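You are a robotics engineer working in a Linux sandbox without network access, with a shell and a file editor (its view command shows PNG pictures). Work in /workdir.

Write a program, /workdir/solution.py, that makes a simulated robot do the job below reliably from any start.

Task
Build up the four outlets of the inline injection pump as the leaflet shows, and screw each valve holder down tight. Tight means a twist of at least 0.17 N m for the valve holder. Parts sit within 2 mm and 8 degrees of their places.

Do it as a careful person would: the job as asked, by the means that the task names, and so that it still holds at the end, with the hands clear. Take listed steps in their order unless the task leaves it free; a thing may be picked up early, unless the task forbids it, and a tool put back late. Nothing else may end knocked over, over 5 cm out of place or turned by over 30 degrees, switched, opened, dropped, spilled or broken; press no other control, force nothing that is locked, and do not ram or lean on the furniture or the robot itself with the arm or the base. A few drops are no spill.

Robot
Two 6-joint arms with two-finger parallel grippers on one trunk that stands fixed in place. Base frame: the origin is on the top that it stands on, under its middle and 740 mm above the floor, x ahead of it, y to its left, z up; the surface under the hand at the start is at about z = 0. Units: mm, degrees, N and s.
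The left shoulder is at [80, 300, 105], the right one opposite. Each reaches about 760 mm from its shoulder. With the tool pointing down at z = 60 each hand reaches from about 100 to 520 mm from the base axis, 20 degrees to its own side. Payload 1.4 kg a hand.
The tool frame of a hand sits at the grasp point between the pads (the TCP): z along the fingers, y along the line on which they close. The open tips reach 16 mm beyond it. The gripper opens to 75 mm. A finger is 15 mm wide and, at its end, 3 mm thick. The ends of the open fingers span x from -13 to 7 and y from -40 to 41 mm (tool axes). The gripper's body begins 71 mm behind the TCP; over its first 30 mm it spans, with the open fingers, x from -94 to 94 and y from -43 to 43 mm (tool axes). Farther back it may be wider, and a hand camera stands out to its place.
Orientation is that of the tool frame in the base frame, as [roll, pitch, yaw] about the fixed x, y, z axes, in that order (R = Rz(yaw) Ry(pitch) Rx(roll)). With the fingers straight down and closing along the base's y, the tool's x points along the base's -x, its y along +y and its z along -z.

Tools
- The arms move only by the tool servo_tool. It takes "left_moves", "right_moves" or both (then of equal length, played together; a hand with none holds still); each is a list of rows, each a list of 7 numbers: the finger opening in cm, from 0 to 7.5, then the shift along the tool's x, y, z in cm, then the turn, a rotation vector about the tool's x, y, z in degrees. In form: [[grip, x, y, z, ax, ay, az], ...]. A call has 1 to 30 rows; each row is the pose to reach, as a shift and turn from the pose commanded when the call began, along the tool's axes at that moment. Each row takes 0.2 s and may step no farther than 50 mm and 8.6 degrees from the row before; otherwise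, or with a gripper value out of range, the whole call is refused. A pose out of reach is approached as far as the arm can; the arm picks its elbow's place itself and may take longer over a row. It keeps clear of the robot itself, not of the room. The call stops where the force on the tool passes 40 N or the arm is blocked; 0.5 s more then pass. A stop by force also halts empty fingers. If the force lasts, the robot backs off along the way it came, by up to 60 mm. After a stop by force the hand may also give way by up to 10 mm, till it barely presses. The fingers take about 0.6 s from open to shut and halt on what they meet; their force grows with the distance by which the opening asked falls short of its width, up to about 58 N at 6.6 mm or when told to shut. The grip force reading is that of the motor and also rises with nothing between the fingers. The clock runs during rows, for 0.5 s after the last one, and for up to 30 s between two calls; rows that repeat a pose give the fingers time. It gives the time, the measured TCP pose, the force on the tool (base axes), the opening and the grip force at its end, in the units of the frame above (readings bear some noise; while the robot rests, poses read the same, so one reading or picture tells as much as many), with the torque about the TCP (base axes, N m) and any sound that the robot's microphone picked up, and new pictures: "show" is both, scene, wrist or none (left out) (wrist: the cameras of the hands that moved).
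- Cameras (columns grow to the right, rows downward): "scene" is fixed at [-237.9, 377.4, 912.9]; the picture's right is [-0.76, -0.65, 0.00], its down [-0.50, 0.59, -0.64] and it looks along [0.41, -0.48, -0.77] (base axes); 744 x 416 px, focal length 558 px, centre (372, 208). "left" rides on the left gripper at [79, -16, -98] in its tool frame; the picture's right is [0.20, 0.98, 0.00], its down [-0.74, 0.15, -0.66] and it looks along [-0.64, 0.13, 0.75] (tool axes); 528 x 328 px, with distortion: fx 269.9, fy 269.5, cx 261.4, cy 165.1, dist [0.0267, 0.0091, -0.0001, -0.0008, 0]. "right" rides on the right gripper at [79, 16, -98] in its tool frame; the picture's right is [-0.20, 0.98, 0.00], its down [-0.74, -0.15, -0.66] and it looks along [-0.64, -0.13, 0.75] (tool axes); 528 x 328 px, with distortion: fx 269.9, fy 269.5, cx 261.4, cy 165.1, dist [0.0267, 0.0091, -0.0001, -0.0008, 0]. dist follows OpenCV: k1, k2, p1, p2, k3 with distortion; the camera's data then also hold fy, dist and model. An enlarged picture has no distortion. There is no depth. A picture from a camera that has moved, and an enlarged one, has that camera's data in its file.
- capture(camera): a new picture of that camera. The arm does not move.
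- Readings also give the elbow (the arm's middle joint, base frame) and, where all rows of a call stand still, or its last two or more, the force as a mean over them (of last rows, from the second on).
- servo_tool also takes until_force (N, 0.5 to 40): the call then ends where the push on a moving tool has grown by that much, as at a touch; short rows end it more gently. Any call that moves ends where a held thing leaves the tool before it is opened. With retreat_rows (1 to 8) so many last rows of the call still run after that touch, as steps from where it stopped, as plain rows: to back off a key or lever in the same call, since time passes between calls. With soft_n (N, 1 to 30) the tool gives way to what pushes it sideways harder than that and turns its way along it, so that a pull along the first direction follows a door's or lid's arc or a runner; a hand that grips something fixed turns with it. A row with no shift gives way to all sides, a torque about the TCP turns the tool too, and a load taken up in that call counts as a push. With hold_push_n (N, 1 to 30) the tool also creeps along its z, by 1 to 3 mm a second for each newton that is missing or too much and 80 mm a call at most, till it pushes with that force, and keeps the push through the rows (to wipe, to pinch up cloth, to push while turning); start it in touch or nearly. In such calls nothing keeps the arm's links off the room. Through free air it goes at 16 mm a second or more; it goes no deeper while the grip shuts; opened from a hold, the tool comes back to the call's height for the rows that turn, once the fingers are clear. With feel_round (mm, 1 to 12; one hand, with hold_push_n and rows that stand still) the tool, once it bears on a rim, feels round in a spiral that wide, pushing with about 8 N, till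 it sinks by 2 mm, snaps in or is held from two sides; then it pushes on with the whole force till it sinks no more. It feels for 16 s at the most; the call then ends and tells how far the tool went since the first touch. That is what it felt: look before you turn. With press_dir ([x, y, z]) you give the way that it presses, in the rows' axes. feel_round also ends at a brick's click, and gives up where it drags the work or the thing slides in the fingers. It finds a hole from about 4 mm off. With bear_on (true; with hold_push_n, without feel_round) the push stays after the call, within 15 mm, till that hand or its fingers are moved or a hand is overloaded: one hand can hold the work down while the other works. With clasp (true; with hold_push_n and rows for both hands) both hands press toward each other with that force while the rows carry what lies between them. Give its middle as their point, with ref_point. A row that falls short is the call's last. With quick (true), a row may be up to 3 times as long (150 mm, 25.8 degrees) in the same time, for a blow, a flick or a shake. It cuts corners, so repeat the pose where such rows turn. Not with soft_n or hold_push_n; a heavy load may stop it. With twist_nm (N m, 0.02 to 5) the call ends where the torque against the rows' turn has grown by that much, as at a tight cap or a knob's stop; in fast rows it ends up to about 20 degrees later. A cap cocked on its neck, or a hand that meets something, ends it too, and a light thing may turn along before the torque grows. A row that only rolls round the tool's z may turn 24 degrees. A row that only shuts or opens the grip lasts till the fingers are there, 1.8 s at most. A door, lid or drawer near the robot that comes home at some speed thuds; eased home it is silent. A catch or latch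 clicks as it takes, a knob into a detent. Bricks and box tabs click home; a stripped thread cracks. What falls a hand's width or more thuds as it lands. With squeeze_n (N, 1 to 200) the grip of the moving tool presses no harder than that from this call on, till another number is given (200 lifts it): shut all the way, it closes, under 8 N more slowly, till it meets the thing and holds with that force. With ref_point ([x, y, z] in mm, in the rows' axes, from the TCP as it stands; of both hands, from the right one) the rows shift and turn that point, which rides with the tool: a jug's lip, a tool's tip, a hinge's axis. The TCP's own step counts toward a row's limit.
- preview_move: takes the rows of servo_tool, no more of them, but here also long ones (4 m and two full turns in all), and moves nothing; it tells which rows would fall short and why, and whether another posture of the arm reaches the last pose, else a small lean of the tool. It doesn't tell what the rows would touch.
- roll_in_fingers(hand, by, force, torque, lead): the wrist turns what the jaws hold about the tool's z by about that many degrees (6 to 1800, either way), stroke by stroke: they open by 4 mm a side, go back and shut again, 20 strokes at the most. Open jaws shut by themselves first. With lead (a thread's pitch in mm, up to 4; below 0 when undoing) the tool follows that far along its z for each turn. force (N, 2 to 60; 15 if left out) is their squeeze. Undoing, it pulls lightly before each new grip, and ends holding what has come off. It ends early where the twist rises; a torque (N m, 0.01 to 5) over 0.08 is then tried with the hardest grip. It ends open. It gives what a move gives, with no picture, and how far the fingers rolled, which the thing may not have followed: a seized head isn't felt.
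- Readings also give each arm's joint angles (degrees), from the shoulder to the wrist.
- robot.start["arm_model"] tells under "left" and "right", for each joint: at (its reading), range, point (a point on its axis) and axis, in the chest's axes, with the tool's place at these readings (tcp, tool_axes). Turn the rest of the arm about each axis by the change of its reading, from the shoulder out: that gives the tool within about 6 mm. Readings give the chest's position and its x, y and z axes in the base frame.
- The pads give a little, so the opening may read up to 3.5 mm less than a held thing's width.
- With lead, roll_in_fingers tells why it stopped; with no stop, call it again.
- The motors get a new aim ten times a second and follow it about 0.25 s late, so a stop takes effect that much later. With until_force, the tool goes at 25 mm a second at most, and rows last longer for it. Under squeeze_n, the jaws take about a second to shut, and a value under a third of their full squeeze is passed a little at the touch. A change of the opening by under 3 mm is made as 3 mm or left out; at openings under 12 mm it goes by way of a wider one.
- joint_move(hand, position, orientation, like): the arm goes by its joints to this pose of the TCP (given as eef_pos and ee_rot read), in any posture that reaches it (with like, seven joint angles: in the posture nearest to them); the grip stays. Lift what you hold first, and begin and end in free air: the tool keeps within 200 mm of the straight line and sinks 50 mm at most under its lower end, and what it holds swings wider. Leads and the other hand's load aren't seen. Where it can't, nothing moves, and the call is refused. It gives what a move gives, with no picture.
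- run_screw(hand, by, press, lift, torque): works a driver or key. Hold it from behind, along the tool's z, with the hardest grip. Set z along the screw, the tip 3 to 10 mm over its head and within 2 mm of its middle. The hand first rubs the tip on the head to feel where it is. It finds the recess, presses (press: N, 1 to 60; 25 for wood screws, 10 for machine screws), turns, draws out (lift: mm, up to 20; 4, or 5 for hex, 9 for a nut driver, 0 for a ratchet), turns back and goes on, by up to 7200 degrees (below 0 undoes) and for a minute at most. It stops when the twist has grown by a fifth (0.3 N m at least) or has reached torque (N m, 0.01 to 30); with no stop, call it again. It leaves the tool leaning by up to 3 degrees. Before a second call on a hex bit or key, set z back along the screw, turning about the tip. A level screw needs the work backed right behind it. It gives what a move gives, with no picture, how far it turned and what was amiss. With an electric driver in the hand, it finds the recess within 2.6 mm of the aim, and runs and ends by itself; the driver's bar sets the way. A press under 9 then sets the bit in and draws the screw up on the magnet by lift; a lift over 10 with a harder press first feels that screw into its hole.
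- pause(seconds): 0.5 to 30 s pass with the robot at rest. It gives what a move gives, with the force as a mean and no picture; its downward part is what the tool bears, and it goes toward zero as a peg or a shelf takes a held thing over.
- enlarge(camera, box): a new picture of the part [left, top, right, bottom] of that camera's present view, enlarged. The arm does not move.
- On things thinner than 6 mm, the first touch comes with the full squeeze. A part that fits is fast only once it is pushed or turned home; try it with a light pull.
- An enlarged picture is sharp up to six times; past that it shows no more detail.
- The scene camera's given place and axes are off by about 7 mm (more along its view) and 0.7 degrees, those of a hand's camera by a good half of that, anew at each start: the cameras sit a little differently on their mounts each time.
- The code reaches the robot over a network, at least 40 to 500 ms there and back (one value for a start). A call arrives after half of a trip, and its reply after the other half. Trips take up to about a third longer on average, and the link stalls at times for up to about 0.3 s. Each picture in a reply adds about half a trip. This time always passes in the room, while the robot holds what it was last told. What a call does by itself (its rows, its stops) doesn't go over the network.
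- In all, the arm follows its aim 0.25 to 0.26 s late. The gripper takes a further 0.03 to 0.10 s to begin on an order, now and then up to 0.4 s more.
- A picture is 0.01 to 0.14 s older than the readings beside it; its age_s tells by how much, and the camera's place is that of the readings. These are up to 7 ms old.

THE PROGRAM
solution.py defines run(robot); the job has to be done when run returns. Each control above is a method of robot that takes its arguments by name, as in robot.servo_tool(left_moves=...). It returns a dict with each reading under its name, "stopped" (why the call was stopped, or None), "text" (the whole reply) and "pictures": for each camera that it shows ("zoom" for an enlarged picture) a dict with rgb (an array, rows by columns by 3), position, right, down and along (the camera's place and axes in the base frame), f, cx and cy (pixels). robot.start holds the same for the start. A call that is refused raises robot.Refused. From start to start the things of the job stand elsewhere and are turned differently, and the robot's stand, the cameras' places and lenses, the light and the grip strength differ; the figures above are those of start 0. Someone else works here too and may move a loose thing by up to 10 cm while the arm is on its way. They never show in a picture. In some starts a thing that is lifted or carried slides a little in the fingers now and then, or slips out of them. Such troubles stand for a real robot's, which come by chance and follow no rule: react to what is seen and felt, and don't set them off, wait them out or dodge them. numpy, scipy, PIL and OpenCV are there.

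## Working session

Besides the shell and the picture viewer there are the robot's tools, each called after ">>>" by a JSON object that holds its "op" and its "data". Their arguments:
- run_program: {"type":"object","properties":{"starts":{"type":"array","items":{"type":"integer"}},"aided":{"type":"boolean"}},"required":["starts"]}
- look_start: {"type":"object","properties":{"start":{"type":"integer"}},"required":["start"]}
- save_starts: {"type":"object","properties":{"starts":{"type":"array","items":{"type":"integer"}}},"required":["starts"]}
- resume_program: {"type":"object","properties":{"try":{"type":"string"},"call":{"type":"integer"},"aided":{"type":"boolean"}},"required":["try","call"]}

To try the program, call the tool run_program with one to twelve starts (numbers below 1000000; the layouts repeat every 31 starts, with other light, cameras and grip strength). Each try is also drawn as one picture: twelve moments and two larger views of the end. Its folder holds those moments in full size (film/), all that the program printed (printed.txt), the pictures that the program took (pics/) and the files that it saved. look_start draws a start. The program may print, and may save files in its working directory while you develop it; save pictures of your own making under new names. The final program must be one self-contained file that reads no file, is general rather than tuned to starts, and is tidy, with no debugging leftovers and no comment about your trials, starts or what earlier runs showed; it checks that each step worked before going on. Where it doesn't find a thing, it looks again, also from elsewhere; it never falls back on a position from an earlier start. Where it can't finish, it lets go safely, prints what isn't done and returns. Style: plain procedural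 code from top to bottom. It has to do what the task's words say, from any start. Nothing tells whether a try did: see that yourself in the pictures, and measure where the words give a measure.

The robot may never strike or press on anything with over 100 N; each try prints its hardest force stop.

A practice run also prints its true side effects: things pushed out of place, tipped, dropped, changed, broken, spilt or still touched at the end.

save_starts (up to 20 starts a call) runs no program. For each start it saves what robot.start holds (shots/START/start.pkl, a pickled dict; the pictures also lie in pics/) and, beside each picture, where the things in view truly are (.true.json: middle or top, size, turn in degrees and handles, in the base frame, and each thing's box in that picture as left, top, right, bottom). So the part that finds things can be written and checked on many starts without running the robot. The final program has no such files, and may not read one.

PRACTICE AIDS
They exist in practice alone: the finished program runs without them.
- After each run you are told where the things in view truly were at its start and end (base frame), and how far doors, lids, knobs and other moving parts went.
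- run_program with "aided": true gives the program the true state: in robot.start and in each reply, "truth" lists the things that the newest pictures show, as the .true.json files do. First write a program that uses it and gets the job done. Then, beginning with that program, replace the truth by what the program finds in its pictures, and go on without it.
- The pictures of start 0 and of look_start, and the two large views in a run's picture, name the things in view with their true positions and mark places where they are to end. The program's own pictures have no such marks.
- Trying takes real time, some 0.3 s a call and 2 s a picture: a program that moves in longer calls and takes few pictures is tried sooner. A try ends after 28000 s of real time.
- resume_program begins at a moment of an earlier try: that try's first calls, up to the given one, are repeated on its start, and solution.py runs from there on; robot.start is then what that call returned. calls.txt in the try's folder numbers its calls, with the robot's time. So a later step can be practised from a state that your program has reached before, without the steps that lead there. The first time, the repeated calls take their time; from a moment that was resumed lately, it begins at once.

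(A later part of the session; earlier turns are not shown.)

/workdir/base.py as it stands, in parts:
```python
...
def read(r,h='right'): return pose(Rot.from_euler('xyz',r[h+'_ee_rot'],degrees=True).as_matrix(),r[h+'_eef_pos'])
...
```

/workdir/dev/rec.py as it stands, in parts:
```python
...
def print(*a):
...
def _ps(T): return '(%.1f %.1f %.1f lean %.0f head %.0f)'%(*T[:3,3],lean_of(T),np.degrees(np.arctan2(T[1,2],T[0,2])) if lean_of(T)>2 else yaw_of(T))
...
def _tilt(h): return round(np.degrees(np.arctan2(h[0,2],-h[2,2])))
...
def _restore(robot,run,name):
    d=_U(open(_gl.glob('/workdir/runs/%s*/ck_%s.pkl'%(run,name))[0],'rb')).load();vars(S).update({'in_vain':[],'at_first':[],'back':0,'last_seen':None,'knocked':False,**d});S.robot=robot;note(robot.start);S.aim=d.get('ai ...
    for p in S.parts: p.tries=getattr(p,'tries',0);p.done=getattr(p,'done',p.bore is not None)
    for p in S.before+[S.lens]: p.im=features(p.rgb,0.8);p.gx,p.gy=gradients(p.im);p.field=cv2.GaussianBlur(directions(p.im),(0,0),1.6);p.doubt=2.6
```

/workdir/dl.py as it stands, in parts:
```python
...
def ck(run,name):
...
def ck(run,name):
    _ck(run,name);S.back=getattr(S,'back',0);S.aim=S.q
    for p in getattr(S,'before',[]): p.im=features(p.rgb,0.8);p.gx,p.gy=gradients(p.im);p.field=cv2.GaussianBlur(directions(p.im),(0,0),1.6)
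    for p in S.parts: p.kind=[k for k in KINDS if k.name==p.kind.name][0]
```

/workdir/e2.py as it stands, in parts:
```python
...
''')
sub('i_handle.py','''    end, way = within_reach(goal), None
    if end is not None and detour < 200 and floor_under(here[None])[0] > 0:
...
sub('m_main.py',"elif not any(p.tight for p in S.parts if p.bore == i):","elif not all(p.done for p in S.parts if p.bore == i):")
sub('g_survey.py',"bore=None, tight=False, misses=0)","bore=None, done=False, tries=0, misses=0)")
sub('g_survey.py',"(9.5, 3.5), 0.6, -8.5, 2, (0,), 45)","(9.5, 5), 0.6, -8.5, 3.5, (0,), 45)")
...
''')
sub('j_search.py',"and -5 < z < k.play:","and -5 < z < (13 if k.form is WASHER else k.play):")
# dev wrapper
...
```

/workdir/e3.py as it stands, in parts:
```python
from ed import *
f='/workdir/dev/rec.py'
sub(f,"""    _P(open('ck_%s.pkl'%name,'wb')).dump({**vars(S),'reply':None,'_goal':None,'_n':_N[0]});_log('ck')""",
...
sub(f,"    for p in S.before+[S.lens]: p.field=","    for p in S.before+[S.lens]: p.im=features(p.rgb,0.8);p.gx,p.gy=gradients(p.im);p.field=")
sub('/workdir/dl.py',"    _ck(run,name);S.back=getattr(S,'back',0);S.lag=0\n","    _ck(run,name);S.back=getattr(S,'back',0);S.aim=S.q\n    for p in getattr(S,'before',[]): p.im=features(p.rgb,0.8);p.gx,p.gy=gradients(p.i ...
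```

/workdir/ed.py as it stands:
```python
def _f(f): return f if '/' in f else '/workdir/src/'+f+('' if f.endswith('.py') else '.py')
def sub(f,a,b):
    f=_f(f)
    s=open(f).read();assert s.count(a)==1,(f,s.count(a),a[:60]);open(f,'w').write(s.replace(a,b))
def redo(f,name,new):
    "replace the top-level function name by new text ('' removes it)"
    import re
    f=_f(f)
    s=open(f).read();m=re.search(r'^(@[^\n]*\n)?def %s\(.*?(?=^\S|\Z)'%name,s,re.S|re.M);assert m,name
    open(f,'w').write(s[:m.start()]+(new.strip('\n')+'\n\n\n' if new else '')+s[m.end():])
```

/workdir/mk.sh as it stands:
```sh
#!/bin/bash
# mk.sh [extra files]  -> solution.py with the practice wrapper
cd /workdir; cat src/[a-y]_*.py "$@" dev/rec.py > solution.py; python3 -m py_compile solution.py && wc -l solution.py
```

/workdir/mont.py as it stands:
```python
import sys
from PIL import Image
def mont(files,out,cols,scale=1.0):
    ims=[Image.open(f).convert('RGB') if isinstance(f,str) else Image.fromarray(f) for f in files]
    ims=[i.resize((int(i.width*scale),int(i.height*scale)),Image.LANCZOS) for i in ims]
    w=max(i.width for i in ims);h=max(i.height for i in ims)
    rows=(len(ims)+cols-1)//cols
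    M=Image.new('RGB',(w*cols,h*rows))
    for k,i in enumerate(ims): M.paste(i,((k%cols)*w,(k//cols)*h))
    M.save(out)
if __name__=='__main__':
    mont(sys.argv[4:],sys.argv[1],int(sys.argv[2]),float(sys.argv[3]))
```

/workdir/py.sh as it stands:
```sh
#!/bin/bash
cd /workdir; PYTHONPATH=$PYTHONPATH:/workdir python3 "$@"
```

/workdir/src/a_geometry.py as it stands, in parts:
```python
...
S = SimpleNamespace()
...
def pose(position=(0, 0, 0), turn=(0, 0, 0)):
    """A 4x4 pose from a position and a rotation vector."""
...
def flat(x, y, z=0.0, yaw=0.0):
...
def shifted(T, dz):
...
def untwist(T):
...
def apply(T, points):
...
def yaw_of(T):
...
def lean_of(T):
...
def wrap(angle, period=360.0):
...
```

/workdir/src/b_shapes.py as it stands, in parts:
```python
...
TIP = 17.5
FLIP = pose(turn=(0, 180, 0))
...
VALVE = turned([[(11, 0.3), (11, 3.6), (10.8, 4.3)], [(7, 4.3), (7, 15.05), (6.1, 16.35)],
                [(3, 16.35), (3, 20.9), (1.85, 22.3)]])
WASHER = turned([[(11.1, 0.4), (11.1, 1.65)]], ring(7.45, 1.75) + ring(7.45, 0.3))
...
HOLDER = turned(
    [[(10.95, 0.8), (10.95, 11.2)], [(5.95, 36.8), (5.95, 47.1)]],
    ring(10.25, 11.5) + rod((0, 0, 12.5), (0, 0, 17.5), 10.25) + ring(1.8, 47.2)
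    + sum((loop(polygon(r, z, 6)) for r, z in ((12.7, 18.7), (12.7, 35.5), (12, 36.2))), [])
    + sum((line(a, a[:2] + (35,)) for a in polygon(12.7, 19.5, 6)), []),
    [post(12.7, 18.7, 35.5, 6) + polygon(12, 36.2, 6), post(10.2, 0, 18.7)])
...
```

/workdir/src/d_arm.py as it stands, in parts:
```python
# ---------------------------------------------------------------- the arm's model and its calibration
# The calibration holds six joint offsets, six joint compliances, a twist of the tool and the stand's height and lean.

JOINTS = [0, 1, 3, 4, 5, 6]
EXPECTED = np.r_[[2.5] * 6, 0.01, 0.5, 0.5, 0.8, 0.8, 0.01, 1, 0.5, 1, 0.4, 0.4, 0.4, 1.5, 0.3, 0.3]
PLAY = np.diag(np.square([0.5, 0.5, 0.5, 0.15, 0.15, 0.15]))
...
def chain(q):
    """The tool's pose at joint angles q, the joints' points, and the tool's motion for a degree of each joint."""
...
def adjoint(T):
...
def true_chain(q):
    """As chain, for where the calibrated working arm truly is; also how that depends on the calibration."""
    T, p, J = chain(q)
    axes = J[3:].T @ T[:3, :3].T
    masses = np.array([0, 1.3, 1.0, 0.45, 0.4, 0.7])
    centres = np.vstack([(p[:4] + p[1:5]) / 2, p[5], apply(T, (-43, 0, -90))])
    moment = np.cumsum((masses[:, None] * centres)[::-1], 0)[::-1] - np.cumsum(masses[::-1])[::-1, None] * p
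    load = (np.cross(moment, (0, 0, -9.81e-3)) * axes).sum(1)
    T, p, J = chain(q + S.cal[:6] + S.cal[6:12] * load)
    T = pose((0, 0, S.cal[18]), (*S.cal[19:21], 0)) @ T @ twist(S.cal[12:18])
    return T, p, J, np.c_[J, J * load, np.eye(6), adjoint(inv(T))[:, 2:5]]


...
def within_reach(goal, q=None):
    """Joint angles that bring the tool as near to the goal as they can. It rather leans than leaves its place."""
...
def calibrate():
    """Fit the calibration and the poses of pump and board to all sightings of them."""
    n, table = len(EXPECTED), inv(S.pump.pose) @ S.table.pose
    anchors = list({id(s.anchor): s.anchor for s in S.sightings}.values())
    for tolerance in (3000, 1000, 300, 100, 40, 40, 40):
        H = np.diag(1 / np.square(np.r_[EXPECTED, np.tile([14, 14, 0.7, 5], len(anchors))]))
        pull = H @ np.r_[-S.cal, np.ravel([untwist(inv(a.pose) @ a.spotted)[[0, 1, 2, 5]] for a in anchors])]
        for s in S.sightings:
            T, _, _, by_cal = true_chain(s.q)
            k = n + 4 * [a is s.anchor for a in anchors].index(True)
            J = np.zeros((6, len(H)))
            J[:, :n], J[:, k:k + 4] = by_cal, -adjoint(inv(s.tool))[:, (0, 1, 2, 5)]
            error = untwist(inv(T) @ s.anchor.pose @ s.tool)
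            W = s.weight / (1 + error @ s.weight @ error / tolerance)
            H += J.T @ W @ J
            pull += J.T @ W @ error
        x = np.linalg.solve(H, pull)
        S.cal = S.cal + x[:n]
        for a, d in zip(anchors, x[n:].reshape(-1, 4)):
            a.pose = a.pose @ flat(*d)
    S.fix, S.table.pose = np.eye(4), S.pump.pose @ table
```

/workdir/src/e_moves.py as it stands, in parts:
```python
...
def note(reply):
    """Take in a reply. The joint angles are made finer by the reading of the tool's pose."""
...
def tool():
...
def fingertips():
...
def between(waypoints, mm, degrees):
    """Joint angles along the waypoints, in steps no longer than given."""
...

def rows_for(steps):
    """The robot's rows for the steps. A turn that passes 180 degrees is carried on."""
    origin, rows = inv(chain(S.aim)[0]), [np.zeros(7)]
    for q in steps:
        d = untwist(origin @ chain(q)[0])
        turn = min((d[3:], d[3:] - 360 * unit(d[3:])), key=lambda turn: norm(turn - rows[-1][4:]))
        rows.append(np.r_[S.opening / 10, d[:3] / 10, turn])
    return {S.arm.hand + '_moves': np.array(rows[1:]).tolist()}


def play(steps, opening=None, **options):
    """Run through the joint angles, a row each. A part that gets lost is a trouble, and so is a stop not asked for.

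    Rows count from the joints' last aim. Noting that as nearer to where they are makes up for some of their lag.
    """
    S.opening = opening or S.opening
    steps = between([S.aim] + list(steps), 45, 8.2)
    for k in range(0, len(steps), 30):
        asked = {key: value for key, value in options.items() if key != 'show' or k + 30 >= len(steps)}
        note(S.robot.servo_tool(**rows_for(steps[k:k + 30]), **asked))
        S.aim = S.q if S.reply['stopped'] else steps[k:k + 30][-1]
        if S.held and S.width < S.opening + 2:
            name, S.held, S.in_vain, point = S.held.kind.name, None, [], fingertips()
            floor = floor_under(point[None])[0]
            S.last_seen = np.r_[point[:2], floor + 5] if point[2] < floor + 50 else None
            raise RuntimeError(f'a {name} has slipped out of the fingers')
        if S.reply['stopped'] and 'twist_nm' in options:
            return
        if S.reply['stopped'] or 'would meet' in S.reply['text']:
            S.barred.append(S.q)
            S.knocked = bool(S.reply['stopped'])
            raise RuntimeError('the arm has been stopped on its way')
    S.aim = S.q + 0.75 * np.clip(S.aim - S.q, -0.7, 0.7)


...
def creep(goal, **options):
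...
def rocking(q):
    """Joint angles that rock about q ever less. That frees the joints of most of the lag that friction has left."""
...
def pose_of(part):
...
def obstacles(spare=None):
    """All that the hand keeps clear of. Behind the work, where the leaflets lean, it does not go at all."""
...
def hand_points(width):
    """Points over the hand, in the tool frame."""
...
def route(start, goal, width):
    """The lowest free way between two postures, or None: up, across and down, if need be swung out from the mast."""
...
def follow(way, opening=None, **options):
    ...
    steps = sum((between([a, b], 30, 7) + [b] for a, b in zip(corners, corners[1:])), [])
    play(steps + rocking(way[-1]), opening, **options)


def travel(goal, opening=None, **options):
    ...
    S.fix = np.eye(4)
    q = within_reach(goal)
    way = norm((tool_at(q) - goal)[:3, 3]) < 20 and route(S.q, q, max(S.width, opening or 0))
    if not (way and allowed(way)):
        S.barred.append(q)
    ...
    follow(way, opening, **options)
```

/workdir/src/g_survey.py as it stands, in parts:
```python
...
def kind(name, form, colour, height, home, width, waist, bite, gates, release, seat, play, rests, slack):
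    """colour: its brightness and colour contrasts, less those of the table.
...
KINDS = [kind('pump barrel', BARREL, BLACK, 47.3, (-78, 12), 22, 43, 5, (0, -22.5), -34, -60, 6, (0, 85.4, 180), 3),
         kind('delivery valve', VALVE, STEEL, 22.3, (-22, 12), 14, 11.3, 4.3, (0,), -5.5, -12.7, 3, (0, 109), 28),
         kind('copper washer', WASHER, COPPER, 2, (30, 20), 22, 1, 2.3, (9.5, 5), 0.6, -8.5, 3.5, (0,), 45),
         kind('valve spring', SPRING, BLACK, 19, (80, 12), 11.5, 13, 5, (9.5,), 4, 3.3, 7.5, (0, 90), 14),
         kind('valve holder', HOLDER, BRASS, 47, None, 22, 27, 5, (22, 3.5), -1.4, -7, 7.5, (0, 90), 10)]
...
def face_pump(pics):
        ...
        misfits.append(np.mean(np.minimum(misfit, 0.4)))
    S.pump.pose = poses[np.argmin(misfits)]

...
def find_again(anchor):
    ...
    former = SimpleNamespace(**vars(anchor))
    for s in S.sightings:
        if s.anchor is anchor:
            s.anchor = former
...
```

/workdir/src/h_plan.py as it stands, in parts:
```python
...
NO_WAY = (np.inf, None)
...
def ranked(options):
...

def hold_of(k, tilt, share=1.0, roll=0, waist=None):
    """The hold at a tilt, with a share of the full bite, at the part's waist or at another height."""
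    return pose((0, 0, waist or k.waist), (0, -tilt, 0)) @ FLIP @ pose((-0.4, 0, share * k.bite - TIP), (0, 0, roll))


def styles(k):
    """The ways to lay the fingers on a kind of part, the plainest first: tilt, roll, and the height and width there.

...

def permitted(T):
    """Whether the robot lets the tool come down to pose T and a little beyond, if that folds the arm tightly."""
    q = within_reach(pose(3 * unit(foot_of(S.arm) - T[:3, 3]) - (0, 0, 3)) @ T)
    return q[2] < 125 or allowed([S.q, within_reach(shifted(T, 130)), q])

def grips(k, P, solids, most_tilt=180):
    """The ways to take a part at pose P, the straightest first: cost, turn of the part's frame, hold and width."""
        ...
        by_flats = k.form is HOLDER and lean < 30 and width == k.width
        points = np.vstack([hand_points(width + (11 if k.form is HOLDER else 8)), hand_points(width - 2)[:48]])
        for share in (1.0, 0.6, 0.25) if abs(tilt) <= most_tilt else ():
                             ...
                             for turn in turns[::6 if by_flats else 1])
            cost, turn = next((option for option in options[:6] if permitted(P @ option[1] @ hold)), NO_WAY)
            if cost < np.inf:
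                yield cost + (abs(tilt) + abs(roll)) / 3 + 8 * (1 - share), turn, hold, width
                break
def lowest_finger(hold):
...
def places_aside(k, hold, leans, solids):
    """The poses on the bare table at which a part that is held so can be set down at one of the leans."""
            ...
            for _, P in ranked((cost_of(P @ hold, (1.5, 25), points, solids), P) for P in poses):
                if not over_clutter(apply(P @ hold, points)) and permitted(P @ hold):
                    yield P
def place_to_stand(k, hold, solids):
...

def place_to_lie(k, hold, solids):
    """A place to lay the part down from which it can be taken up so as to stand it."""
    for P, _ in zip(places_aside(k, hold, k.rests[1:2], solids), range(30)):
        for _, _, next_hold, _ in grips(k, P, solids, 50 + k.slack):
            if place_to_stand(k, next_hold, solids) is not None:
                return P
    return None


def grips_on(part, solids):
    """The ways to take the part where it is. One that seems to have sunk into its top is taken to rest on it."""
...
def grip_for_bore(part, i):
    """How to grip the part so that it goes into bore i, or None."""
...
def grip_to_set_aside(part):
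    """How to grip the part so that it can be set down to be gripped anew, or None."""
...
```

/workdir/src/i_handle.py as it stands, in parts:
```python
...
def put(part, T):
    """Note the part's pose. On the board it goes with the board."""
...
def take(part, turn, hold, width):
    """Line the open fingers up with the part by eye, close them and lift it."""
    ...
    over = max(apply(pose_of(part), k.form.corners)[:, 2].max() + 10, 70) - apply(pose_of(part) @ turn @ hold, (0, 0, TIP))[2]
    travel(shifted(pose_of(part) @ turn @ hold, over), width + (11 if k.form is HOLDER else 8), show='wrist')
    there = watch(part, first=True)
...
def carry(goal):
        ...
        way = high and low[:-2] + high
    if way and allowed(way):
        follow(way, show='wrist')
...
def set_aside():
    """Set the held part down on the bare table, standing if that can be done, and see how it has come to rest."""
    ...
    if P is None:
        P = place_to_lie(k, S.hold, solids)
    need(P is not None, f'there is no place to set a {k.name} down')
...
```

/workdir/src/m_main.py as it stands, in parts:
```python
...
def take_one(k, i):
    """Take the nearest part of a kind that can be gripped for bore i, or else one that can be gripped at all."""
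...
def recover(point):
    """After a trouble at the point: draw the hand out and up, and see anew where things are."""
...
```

View /tmp/m1.png

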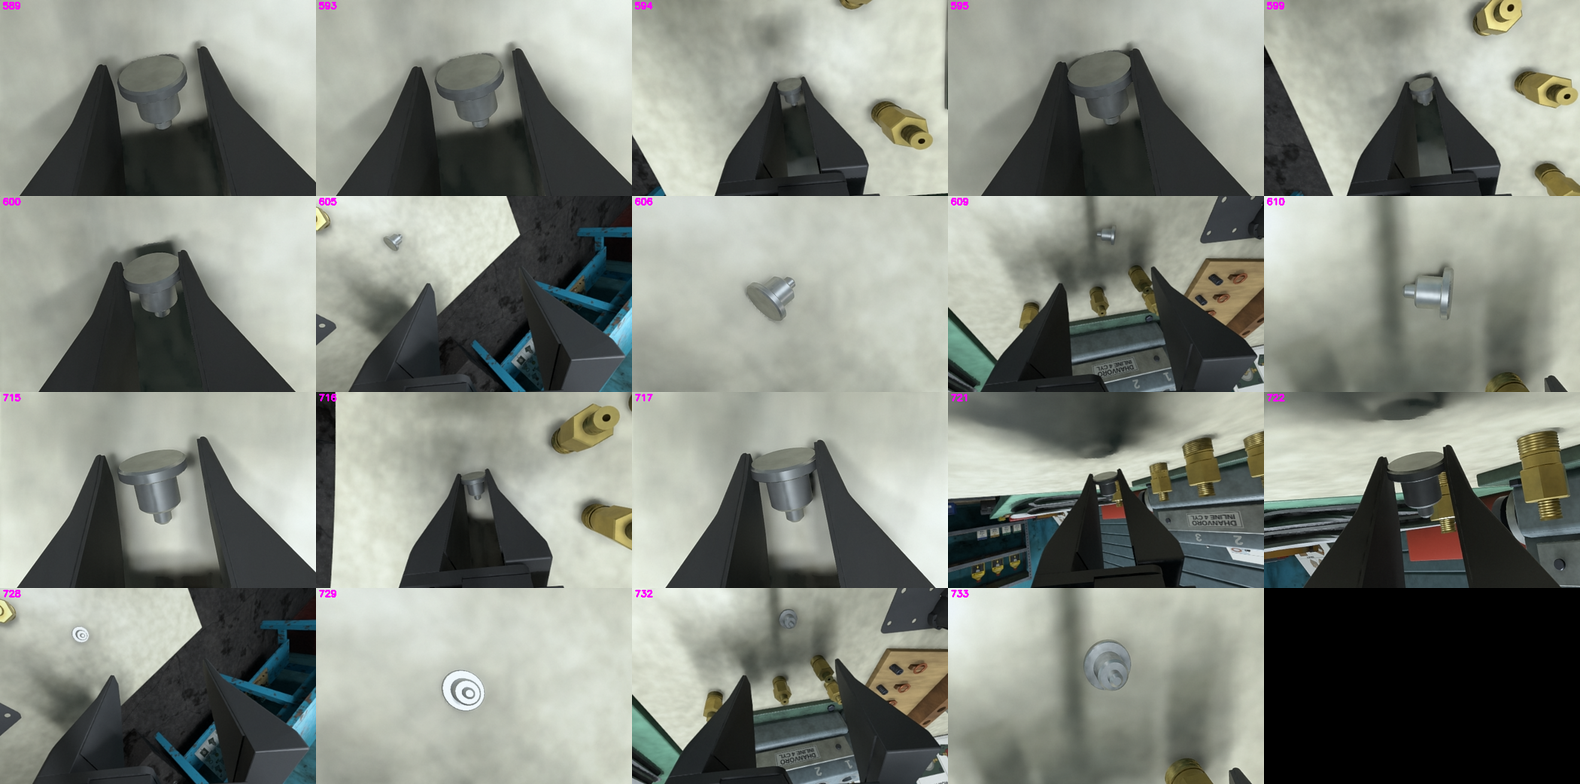

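```bash
cd /workdir && cat > /tmp/e.py <<'EOF'
from ed import *
# calibration
sub('d_arm',"a twist of the tool and the stand's height and lean.","a twist of the tool and the stand's shift and lean.")
sub('d_arm',"EXPECTED = np.r_[[2.5] * 6, 0.01, 0.5, 0.5, 0.8, 0.8, 0.01, 1, 0.5, 1, 0.4, 0.4, 0.4, 1.5, 0.3, 0.3]",
 "EXPECTED = np.r_[0.01, 1.5, 1.5, 2.5, 2.5, 2.5, 0.01, 0.5, 0.5, 0.8, 0.8, 0.01, 1, 0.5, 1, [0.4] * 3, 12, 12, 1.5, 0.3, 0.3]")
sub('d_arm',"T = pose((0, 0, S.cal[18]), (*S.cal[19:21], 0)) @ T","T = pose(S.cal[18:21], (*S.cal[21:], 0)) @ T")
sub('d_arm',"adjoint(inv(T))[:, 2:5]]","adjoint(inv(T))[:, :5]]")
sub('d_arm','''    """Fit the calibration and the poses of pump and board to all sightings of them."""''','''    """Fit the calibration and the poses of pump and board to all sightings of them. At the start, the fingertips are
    taken to have been about where they were read."""''')
sub('d_arm','''        for s in S.sightings:
            T, _, _, by_cal''','''        T, _, _, by_cal = true_chain(S.arm.zero)
        J = T[:2, :3] @ by_cal[:3]
        H[:n, :n] += J.T @ J
        pull[:n] += J.T @ (chain(S.arm.zero)[0] - T)[:2, 3]
        for s in S.sightings:
            T, _, _, by_cal''')
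sub('g_survey',"    S.pump.pose = poses[np.argmin(misfits)]","    S.pump.pose = S.pump.spotted = poses[np.argmin(misfits)]")
# previews at the planned opening
sub('e_moves',"def rows_for(steps):","def rows_for(steps, opening):")
sub('e_moves',"np.r_[S.opening / 10, d","np.r_[opening / 10, d")
sub('e_moves',"rows_for(steps[k:k + 30]), **asked","rows_for(steps[k:k + 30], S.opening), **asked")
redo('e_moves','allowed','''
def allowed(way, opening=None):
    """Whether the robot would go the whole way without coming too near itself."""
    steps = between(way, 60, 20)
    rows = rows_for(steps[::-1 - len(steps) // 30][::-1], S.width if S.held else opening or S.opening)
    return 'short' not in S.robot.preview_move(**rows)['text']
''')
sub('e_moves',"route(S.q, q, max(S.width, opening or 0))\n    if not (way and allowed(way)):","route(S.q, q, opening or S.width)\n    if not (way and allowed(way, opening)):")
sub('e_moves',"    play(steps + rocking(way[-1]), opening, **options)","    closing = [S.aim] * 3 if opening and opening < S.width - 10 else []\n    play(closing + steps + rocking(way[-1]), opening, **options)")
sub('f_looks',"        if way and allowed(way):","        if way and allowed(way, 75):")
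sub('j_search',"        if way and allowed(way):","        if way and allowed(way, 75):")
sub('h_plan',"def permitted(T):","def permitted(T, opening):")
sub('h_plan',"within_reach(shifted(T, 130)), q])","within_reach(shifted(T, 130)), q], opening)")
sub('h_plan',"points = np.vstack([hand_points(width + (11 if k.form is HOLDER else 8)), hand_points(width - 2)[:48]])","points = np.vstack([hand_points(opening_for(k, width)), hand_points(width - 2)[:48]])")
sub('h_plan',"            cost, turn = next((option for option in options[:6] if permitted(P @ option[1] @ hold)), NO_WAY)\n","            cost, turn = next((option for option in options[:6]\n                               if permitted(P @ option[1] @ hold, opening_for(k, width))), NO_WAY)\n")
sub('h_plan',"permitted(P @ hold):","permitted(P @ hold, 32):")
sub('h_plan',"def permitted(","def opening_for(k, width):\n    return width + (11 if k.form is HOLDER else 8)\n\n\ndef permitted(")
sub('i_handle',"over), width + (11 if k.form is HOLDER else 8), show","over), opening_for(k, width), show")
redo('h_plan','hold_of','''
def hold_of(k, tilt, share=1.0, roll=0, waist=None):
    """The hold at a tilt, with a share of the full bite, at the part's waist or at another height. Tilted fingers take
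    a washer near their lower corner."""
    aside = np.clip(tilt / 4, -3, 3) if k.form is WASHER else 0
    return pose((0, 0, waist or k.waist), (0, -tilt, 0)) @ FLIP @ pose((aside - 0.4, 0, share * k.bite - TIP), (0, 0, roll))
''')
redo('h_plan','place_to_lie','''
def place_to_lie(k, hold, solids):
    """The place to lay the part down from which it is best taken up so as to stand it."""
    places = itertools.islice(places_aside(k, hold, k.rests[1:2], solids), 30)
    options = ranked((cost, P, next_hold) for P in places
                     for cost, _, next_hold, _ in itertools.islice(grips(k, P, solids, 50 + k.slack), 3))
    return next((P for _, P, next_hold in options if place_to_stand(k, next_hold, solids) is not None), None)
''')
sub('/workdir/dl.py',"S.back=getattr(S,'back',0);","S.back=getattr(S,'back',0);S.cal=S.cal if len(S.cal)>21 else np.insert(S.cal,18,[0,0]);")
sub('/workdir/dev/rec.py',"S.robot=robot;note(robot.start)","S.cal=S.cal if len(S.cal)>21 else np.insert(S.cal,18,[0,0]);S.robot=robot;note(robot.start)")
EOF
./py.sh /tmp/e.py && cat > /tmp/a.py <<'EOF'
from dl import *
import dl,os
dl.allowed=lambda way,o=None:True
TR={0:((225,-190),(178,67,-75)),11:((225,-190),(298,79,-98)),8:((275,-540),(356,-264,-81)),9:((275,-540),(342,-265,-89)),10:((275,-540),(339,-262,-85)),12:((275,-540),(332,-284,-110)),13:((275,-540),(304,-286,-101)),14:((275,-540),(228,-288,-98))}
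for s,(p,b) in TR.items():
    run='035_start%d'%s
    cks=sorted(int(os.path.basename(f)[3:-4]) for f in glob.glob('runs/%s/ck_[0-9]*.pkl'%run))
    for c in (cks[0],cks[-1]):
        ck(run,c);S.fix=np.eye(4)
        if s==9: S.pump.spotted=S.pump.spotted@flat(0,0,0,180)
        calibrate();calibrate()
        print(s,S.cal[[0,1,2,3,4,5,18,19,20]].round(1),(S.pump.pose[:2,3]-p).round(1),round(wrap(yaw_of(S.pump.pose)+90),1),(S.board.pose[:2,3]-b[:2]).round(1))
for t in (-12,0,12): print(t,lowest_finger(hold_of(KINDS[2],t)))
ck('035_start14',596);S.fix=np.eye(4)
EOF
./py.sh /tmp/a.py 2>&1 | grep -v "^ \|Traceback"; ls runs/035_start14/ck_5* runs/035_start14/ck_6*
```

```text
0 [ 0.  -0.6  0.1  2.6 -1.5  2.1 14.7 -6.8 -1. ] [ 0.7 -2.2] 0.5 [-2.4 -2.3]
0 [ 0.   0.1 -0.4  3.3 -1.8  2.2 15.1 -7.6 -3.8] [-1.5 -1.9] 0.5 [-3.7 -2.2]
11 [ 0.  -0.7  0.3 -1.2  0.8 -2.2 -2.6  2.7 -1. ] [1.9 2.3] -0.2 [2.5 3.5]
11 [ 0.   0.  -0.4 -0.4  0.8 -2.1 -2.   3.1 -1.9] [-0.4  1.4] -0.2 [1.4 2.4]
8 [ 0.   0.   0.   0.8  2.6  0.7  4.5  7.5 -0.3] [-2.6  1.4] -0.6 [0.1 0.8]
8 [ 0.  -0.1  0.1  0.9  2.5  0.8  6.1  6.5 -1.2] [-2.6  1.5] -0.7 [0.1 0.3]
9 [-0.  -0.3 -0.1 -1.6 -1.2  1.  -3.5 -4.   0.1] [ 1.8 -0.9] 0.2 [ 0.2 -0.3]
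9 [-0.   0.1  0.1 -1.4 -1.3  1.  -2.8 -4.5 -1.2] [ 1.4 -1.1] 0.3 [-0.1 -0.7]
10 [-0.   0.2 -0.9 -1.2  0.5  1.5 -3.4  0.9  0.1] [-1.2 -1.2] -0.4 [-0.5  0.6]
10 [ 0.   0.3  0.1 -1.3  0.3  1.3 -2.1  0.1 -0.6] [-0.6  0. ] -0.1 [-0.5  0.6]
12 [ 0.   0.2 -0.3  0.9  0.3  1.5  4.  -0.1 -0.5] [-0.1 -1.2] -0.1 [ 1.3 -0.2]
12 [ 0.   0.1 -0.5  1.2  0.   1.4  5.7 -1.  -2.1] [ 0.4 -0.3] -0.0 [1.  0.1]
13 [-0.   0.4  0.8  2.6 -1.5  5.  14.  -8.2 -1.1] [ 0.6 -2.3] 0.3 [-1.1 -1.9]
13 [-0.   0.6 -0.3  2.8 -1.6  4.7 14.7 -8.4 -2.3] [ 0.6 -2.6] 0.5 [-1.1 -1.6]
14 [ 0.  -0.2  0.4  3.3  0.5  2.7 16.  -0.4 -1.1] [-0.6  0.7] -0.0 [-1.1  0.7]
14 [ 0.   0.2 -1.1  3.5  0.5  2.9 16.  -0.8 -2.1] [-1.1  0.2] -0.1 [-0.9  0.4]
-12 -3.1209446990475875
0 -1.3000000000000007
12 -3.1417358681293663
IndexError: list index out of range
runs/035_start14/ck_521.pkl
runs/035_start14/ck_544.pkl
runs/035_start14/ck_547.pkl
runs/035_start14/ck_573.pkl
runs/035_start14/ck_576.pkl
runs/035_start14/ck_610.pkl
runs/035_start14/ck_656.pkl
runs/035_start14/ck_68.pkl
runs/035_start14/ck_687.pkl
runs/035_start14/ck_695.pkl
```

```bash
cd /workdir && sed -i 's/aside = np.clip(tilt \/ 4, -3, 3) if/aside = np.clip(-tilt \/ 4, -3, 3) if/' src/h_plan.py && cat > /tmp/a.py <<'EOF'
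from dl import *
import dl,os
dl.allowed=lambda way,o=None:True
tl=lambda h:round(np.degrees(np.arctan2(h[0,2],-h[2,2])))
for t in (-12,0,12): print(t,lowest_finger(hold_of(KINDS[2],t)))
ck('035_start14',576);S.fix=np.eye(4)
part=[p for p in S.parts if p.kind.form is VALVE and p.bore is None][0];k=part.kind
t=time.time();g=grip_to_set_aside(part);print(tl(g[1]),time.time()-t)
S.held=part;part.anchor=None
t=time.time();P=place_to_lie(k,g[1],obstacles());print(P[:3,3],P[:3,2],time.time()-t)
S.held=None
for d in ((0,0,0),(8,0,0),(-8,0,0),(0,8,0),(0,0,15),(0,0,-15)):
    put(part,pose(P[:3,3])@flat(d[0],d[1],0,d[2])@pose(-P[:3,3])@P)
    g=grip_to_set_aside(part);Q=place_to_stand(k,g[1],obstacles(part));print(d,tl(g[1]),Q is not None and round(lean_of(Q)))
ck('035_start14',898);S.fix=np.eye(4);calibrate();calibrate();S.barred=[]
for kk,i in ((2,0),(3,3),(3,0)):
  for part in [p for p in S.parts if p.kind is KINDS[kk] and p.bore is None][:1]:
    g=grip_for_bore(part,i);print(pose_of(part)[:3,3].round(),g and (tl(g[1]),yaw_of(g[0]),apply(g[1],(0,0,TIP)).round(1)))
    for c,turn,hold,w in grips_on(part,obstacles(part)): print('  ',round(c,1),round(yaw_of(turn)),tl(hold),apply(hold,(0,0,TIP)).round(1),w)
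EOF
./py.sh /tmp/a.py
```

```text
Traceback (most recent call last):
  File "/tmp/a.py", line 5, in <module>
    for t in (-12,0,12): print(t,lowest_finger(hold_of(KINDS[2],t)))
                                 ~~~~~~~~~~~~~^^^^^^^^^^^^^^^^^^^^^
  File "<string>", line 1326, in lowest_finger
  File "<string>", line 761, in hand_points
AttributeError: 'types.SimpleNamespace' object has no attribute 'camera'
```

```bash
cd /workdir && python3 - <<'EOF'
s=open('/tmp/a.py').read().split('\n');s[4],s[5]=s[5],s[4];open('/tmp/a.py','w').write('\n'.join(s))
EOF
./py.sh /tmp/a.py
```

```text
-12 -1.8734745541410334
0 -1.3000000000000007
12 -1.8942657232228086
85 14.142473936080933
[119.13010063 -59.72873394  11.61154368] [-0.81884311 -0.47275929 -0.32556815] 12.7579026222229
(0, 0, 0) -63 28
(8, 0, 0) -63 28
(-8, 0, 0) -63 28
(0, 8, 0) -63 28
(0, 0, 15) -63 28
(0, 0, -15) -63 28Traceback (most recent call last):
  File "/tmp/a.py", line 18, in <module>
    g=grip_for_bore(part,i);print(pose_of(part)[:3,3].round(),g and (tl(g[1]),yaw_of(g[0]),apply(g[1],(0,0,TIP)).round(1)))
  File "<string>", line 1392, in grip_for_bore
  File "<string>", line 1384, in grips_on
  File "<string>", line 728, in pose_of
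AttributeError: 'NoneType' object has no attribute 'pose'
```

```bash
cd /workdir && cat > /tmp/a.py <<'EOF'
from dl import *
import dl,os
dl.allowed=lambda way,o=None:True
tl=lambda h:round(np.degrees(np.arctan2(h[0,2],-h[2,2])))
ck('035_start14',851);S.fix=np.eye(4);calibrate();calibrate();S.barred=[]
for kk,i in ((2,0),(3,3),(3,0)):
  for part in [p for p in S.parts if p.kind is KINDS[kk] and p.bore is None][:1]:
    g=grip_for_bore(part,i);print(pose_of(part)[:3,3].round(),g and (tl(g[1]),yaw_of(g[0]),apply(g[1],(0,0,TIP)).round(1)))
    for c,turn,hold,w in grips_on(part,obstacles(part)): print('  ',round(c,1),round(yaw_of(turn)),tl(hold),apply(hold,(0,0,TIP)).round(1),w)
EOF
./py.sh /tmp/a.py
cat > /tmp/x.py <<'EOF'


_LIMIT=1500
_TROUBLES=20
_PRESS=[0]
_clamp=clamp
def clamp(width,**o):
    if _PRESS[0]: creep(shifted(tool(),-_PRESS[0]))
    a=fingertips();f=S.reply['right_force'];_clamp(width,**o);print('   clamp: tips',a.round(1),(fingertips()-a).round(1),f,S.reply['right_force'],'width',S.width)
def build():
    k=KINDS[2];_PRESS[0]=0
    take_one(k,1);part=S.held;set_aside()
    for press,tilt in [(0,0),(1.5,0),(3,0),(0,12),(1.5,12),(3,12),(0,-20),(1.5,-20),(3,-20),(0,0),(1.5,0),(3,0)]:
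        try:
            S.fix=np.eye(4);_PRESS[0]=press
            g=[g for g in grips_on(part,obstacles(part)) if _tilt(g[2])==tilt][0][1:]
            print('press',press,'tilt',tilt,'tip',apply(g[1],(0,0,TIP)).round(1),_ps(pose_of(part)))
            take(part,*g);print('   taken',untwist(g[1]@inv(S.hold)).round(1))
            set_aside()
        except Exception as e:
            print('Trouble',e);recover(fingertips())
            if not part.anchor or part.anchor is not S.table: break
EOF
./mk.sh /tmp/x.py
```

```text
[ 156. -308.   20.] (-12, np.float64(40.0), array([-3. ,  0. , -0.7]))
   21.8 60 0 [ 0.4  0.  -0.4] 22
   27.6 60 4 [1.4 0.  0.5] 22
   23.3 50 -4 [-0.6  0.   0.5] 22
   26.2 40 -8 [-1.9  0.  -1.1] 22
   17.4 40 -12 [-3.   0.  -0.7] 22
   19.3 40 -16 [-3.1  0.  -0.5] 22
   22.7 160 -20 [-3.2  0.  -0.3] 22
   23.0 20 -25 [-3.3  0.   0. ] 22
   19.5 20 -30 [-3.4  0.   0.3] 22
   33.1 10 -36 [-2.9  0.   1.4] 22
[ 149. -358.   12.] (-8, np.float64(20.0), array([-0.3,  0. ,  8. ]))
   8.3 30 0 [0.4 0.  8. ] 11.5
   11.0 30 4 [0.7 0.  8. ] 11.5
   8.4 20 -4 [0.1 0.  8. ] 11.5
   19.9 30 8 [1.1 0.  8.1] 11.5
   7.5 20 -8 [-0.3  0.   8. ] 11.5
   7.7 20 -12 [-0.6  0.   8. ] 11.5
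   9.0 20 -16 [-1.   0.   8.1] 11.5
   10.8 20 -20 [-1.3  0.   8.2] 11.5
   14.3 -10 -25 [-1.8  0.   8.3] 11.5
   16.2 140 -30 [-2.2  0.   8.5] 11.5
   18.2 150 -36 [-2.6  0.   8.7] 11.5
   28.9 -30 -42 [-3.  0.  9.] 11.5
[ 149. -358.   12.] (0, np.float64(29.999999999999996), array([0.4, 0. , 8. ]))
   8.3 30 0 [0.4 0.  8. ] 11.5
   11.0 30 4 [0.7 0.  8. ] 11.5
   8.4 20 -4 [0.1 0.  8. ] 11.5
   19.9 30 8 [1.1 0.  8.1] 11.5
   7.5 20 -8 [-0.3  0.   8. ] 11.5
   7.7 20 -12 [-0.6  0.   8. ] 11.5
   9.0 20 -16 [-1.   0.   8.1] 11.5
   10.8 20 -20 [-1.3  0.   8.2] 11.5
   14.3 -10 -25 [-1.8  0.   8.3] 11.5
   16.2 140 -30 [-2.2  0.   8.5] 11.5
   18.2 150 -36 [-2.6  0.   8.7] 11.5
   28.9 -30 -42 [-3.  0.  9.] 11.5
2162 solution.py
```

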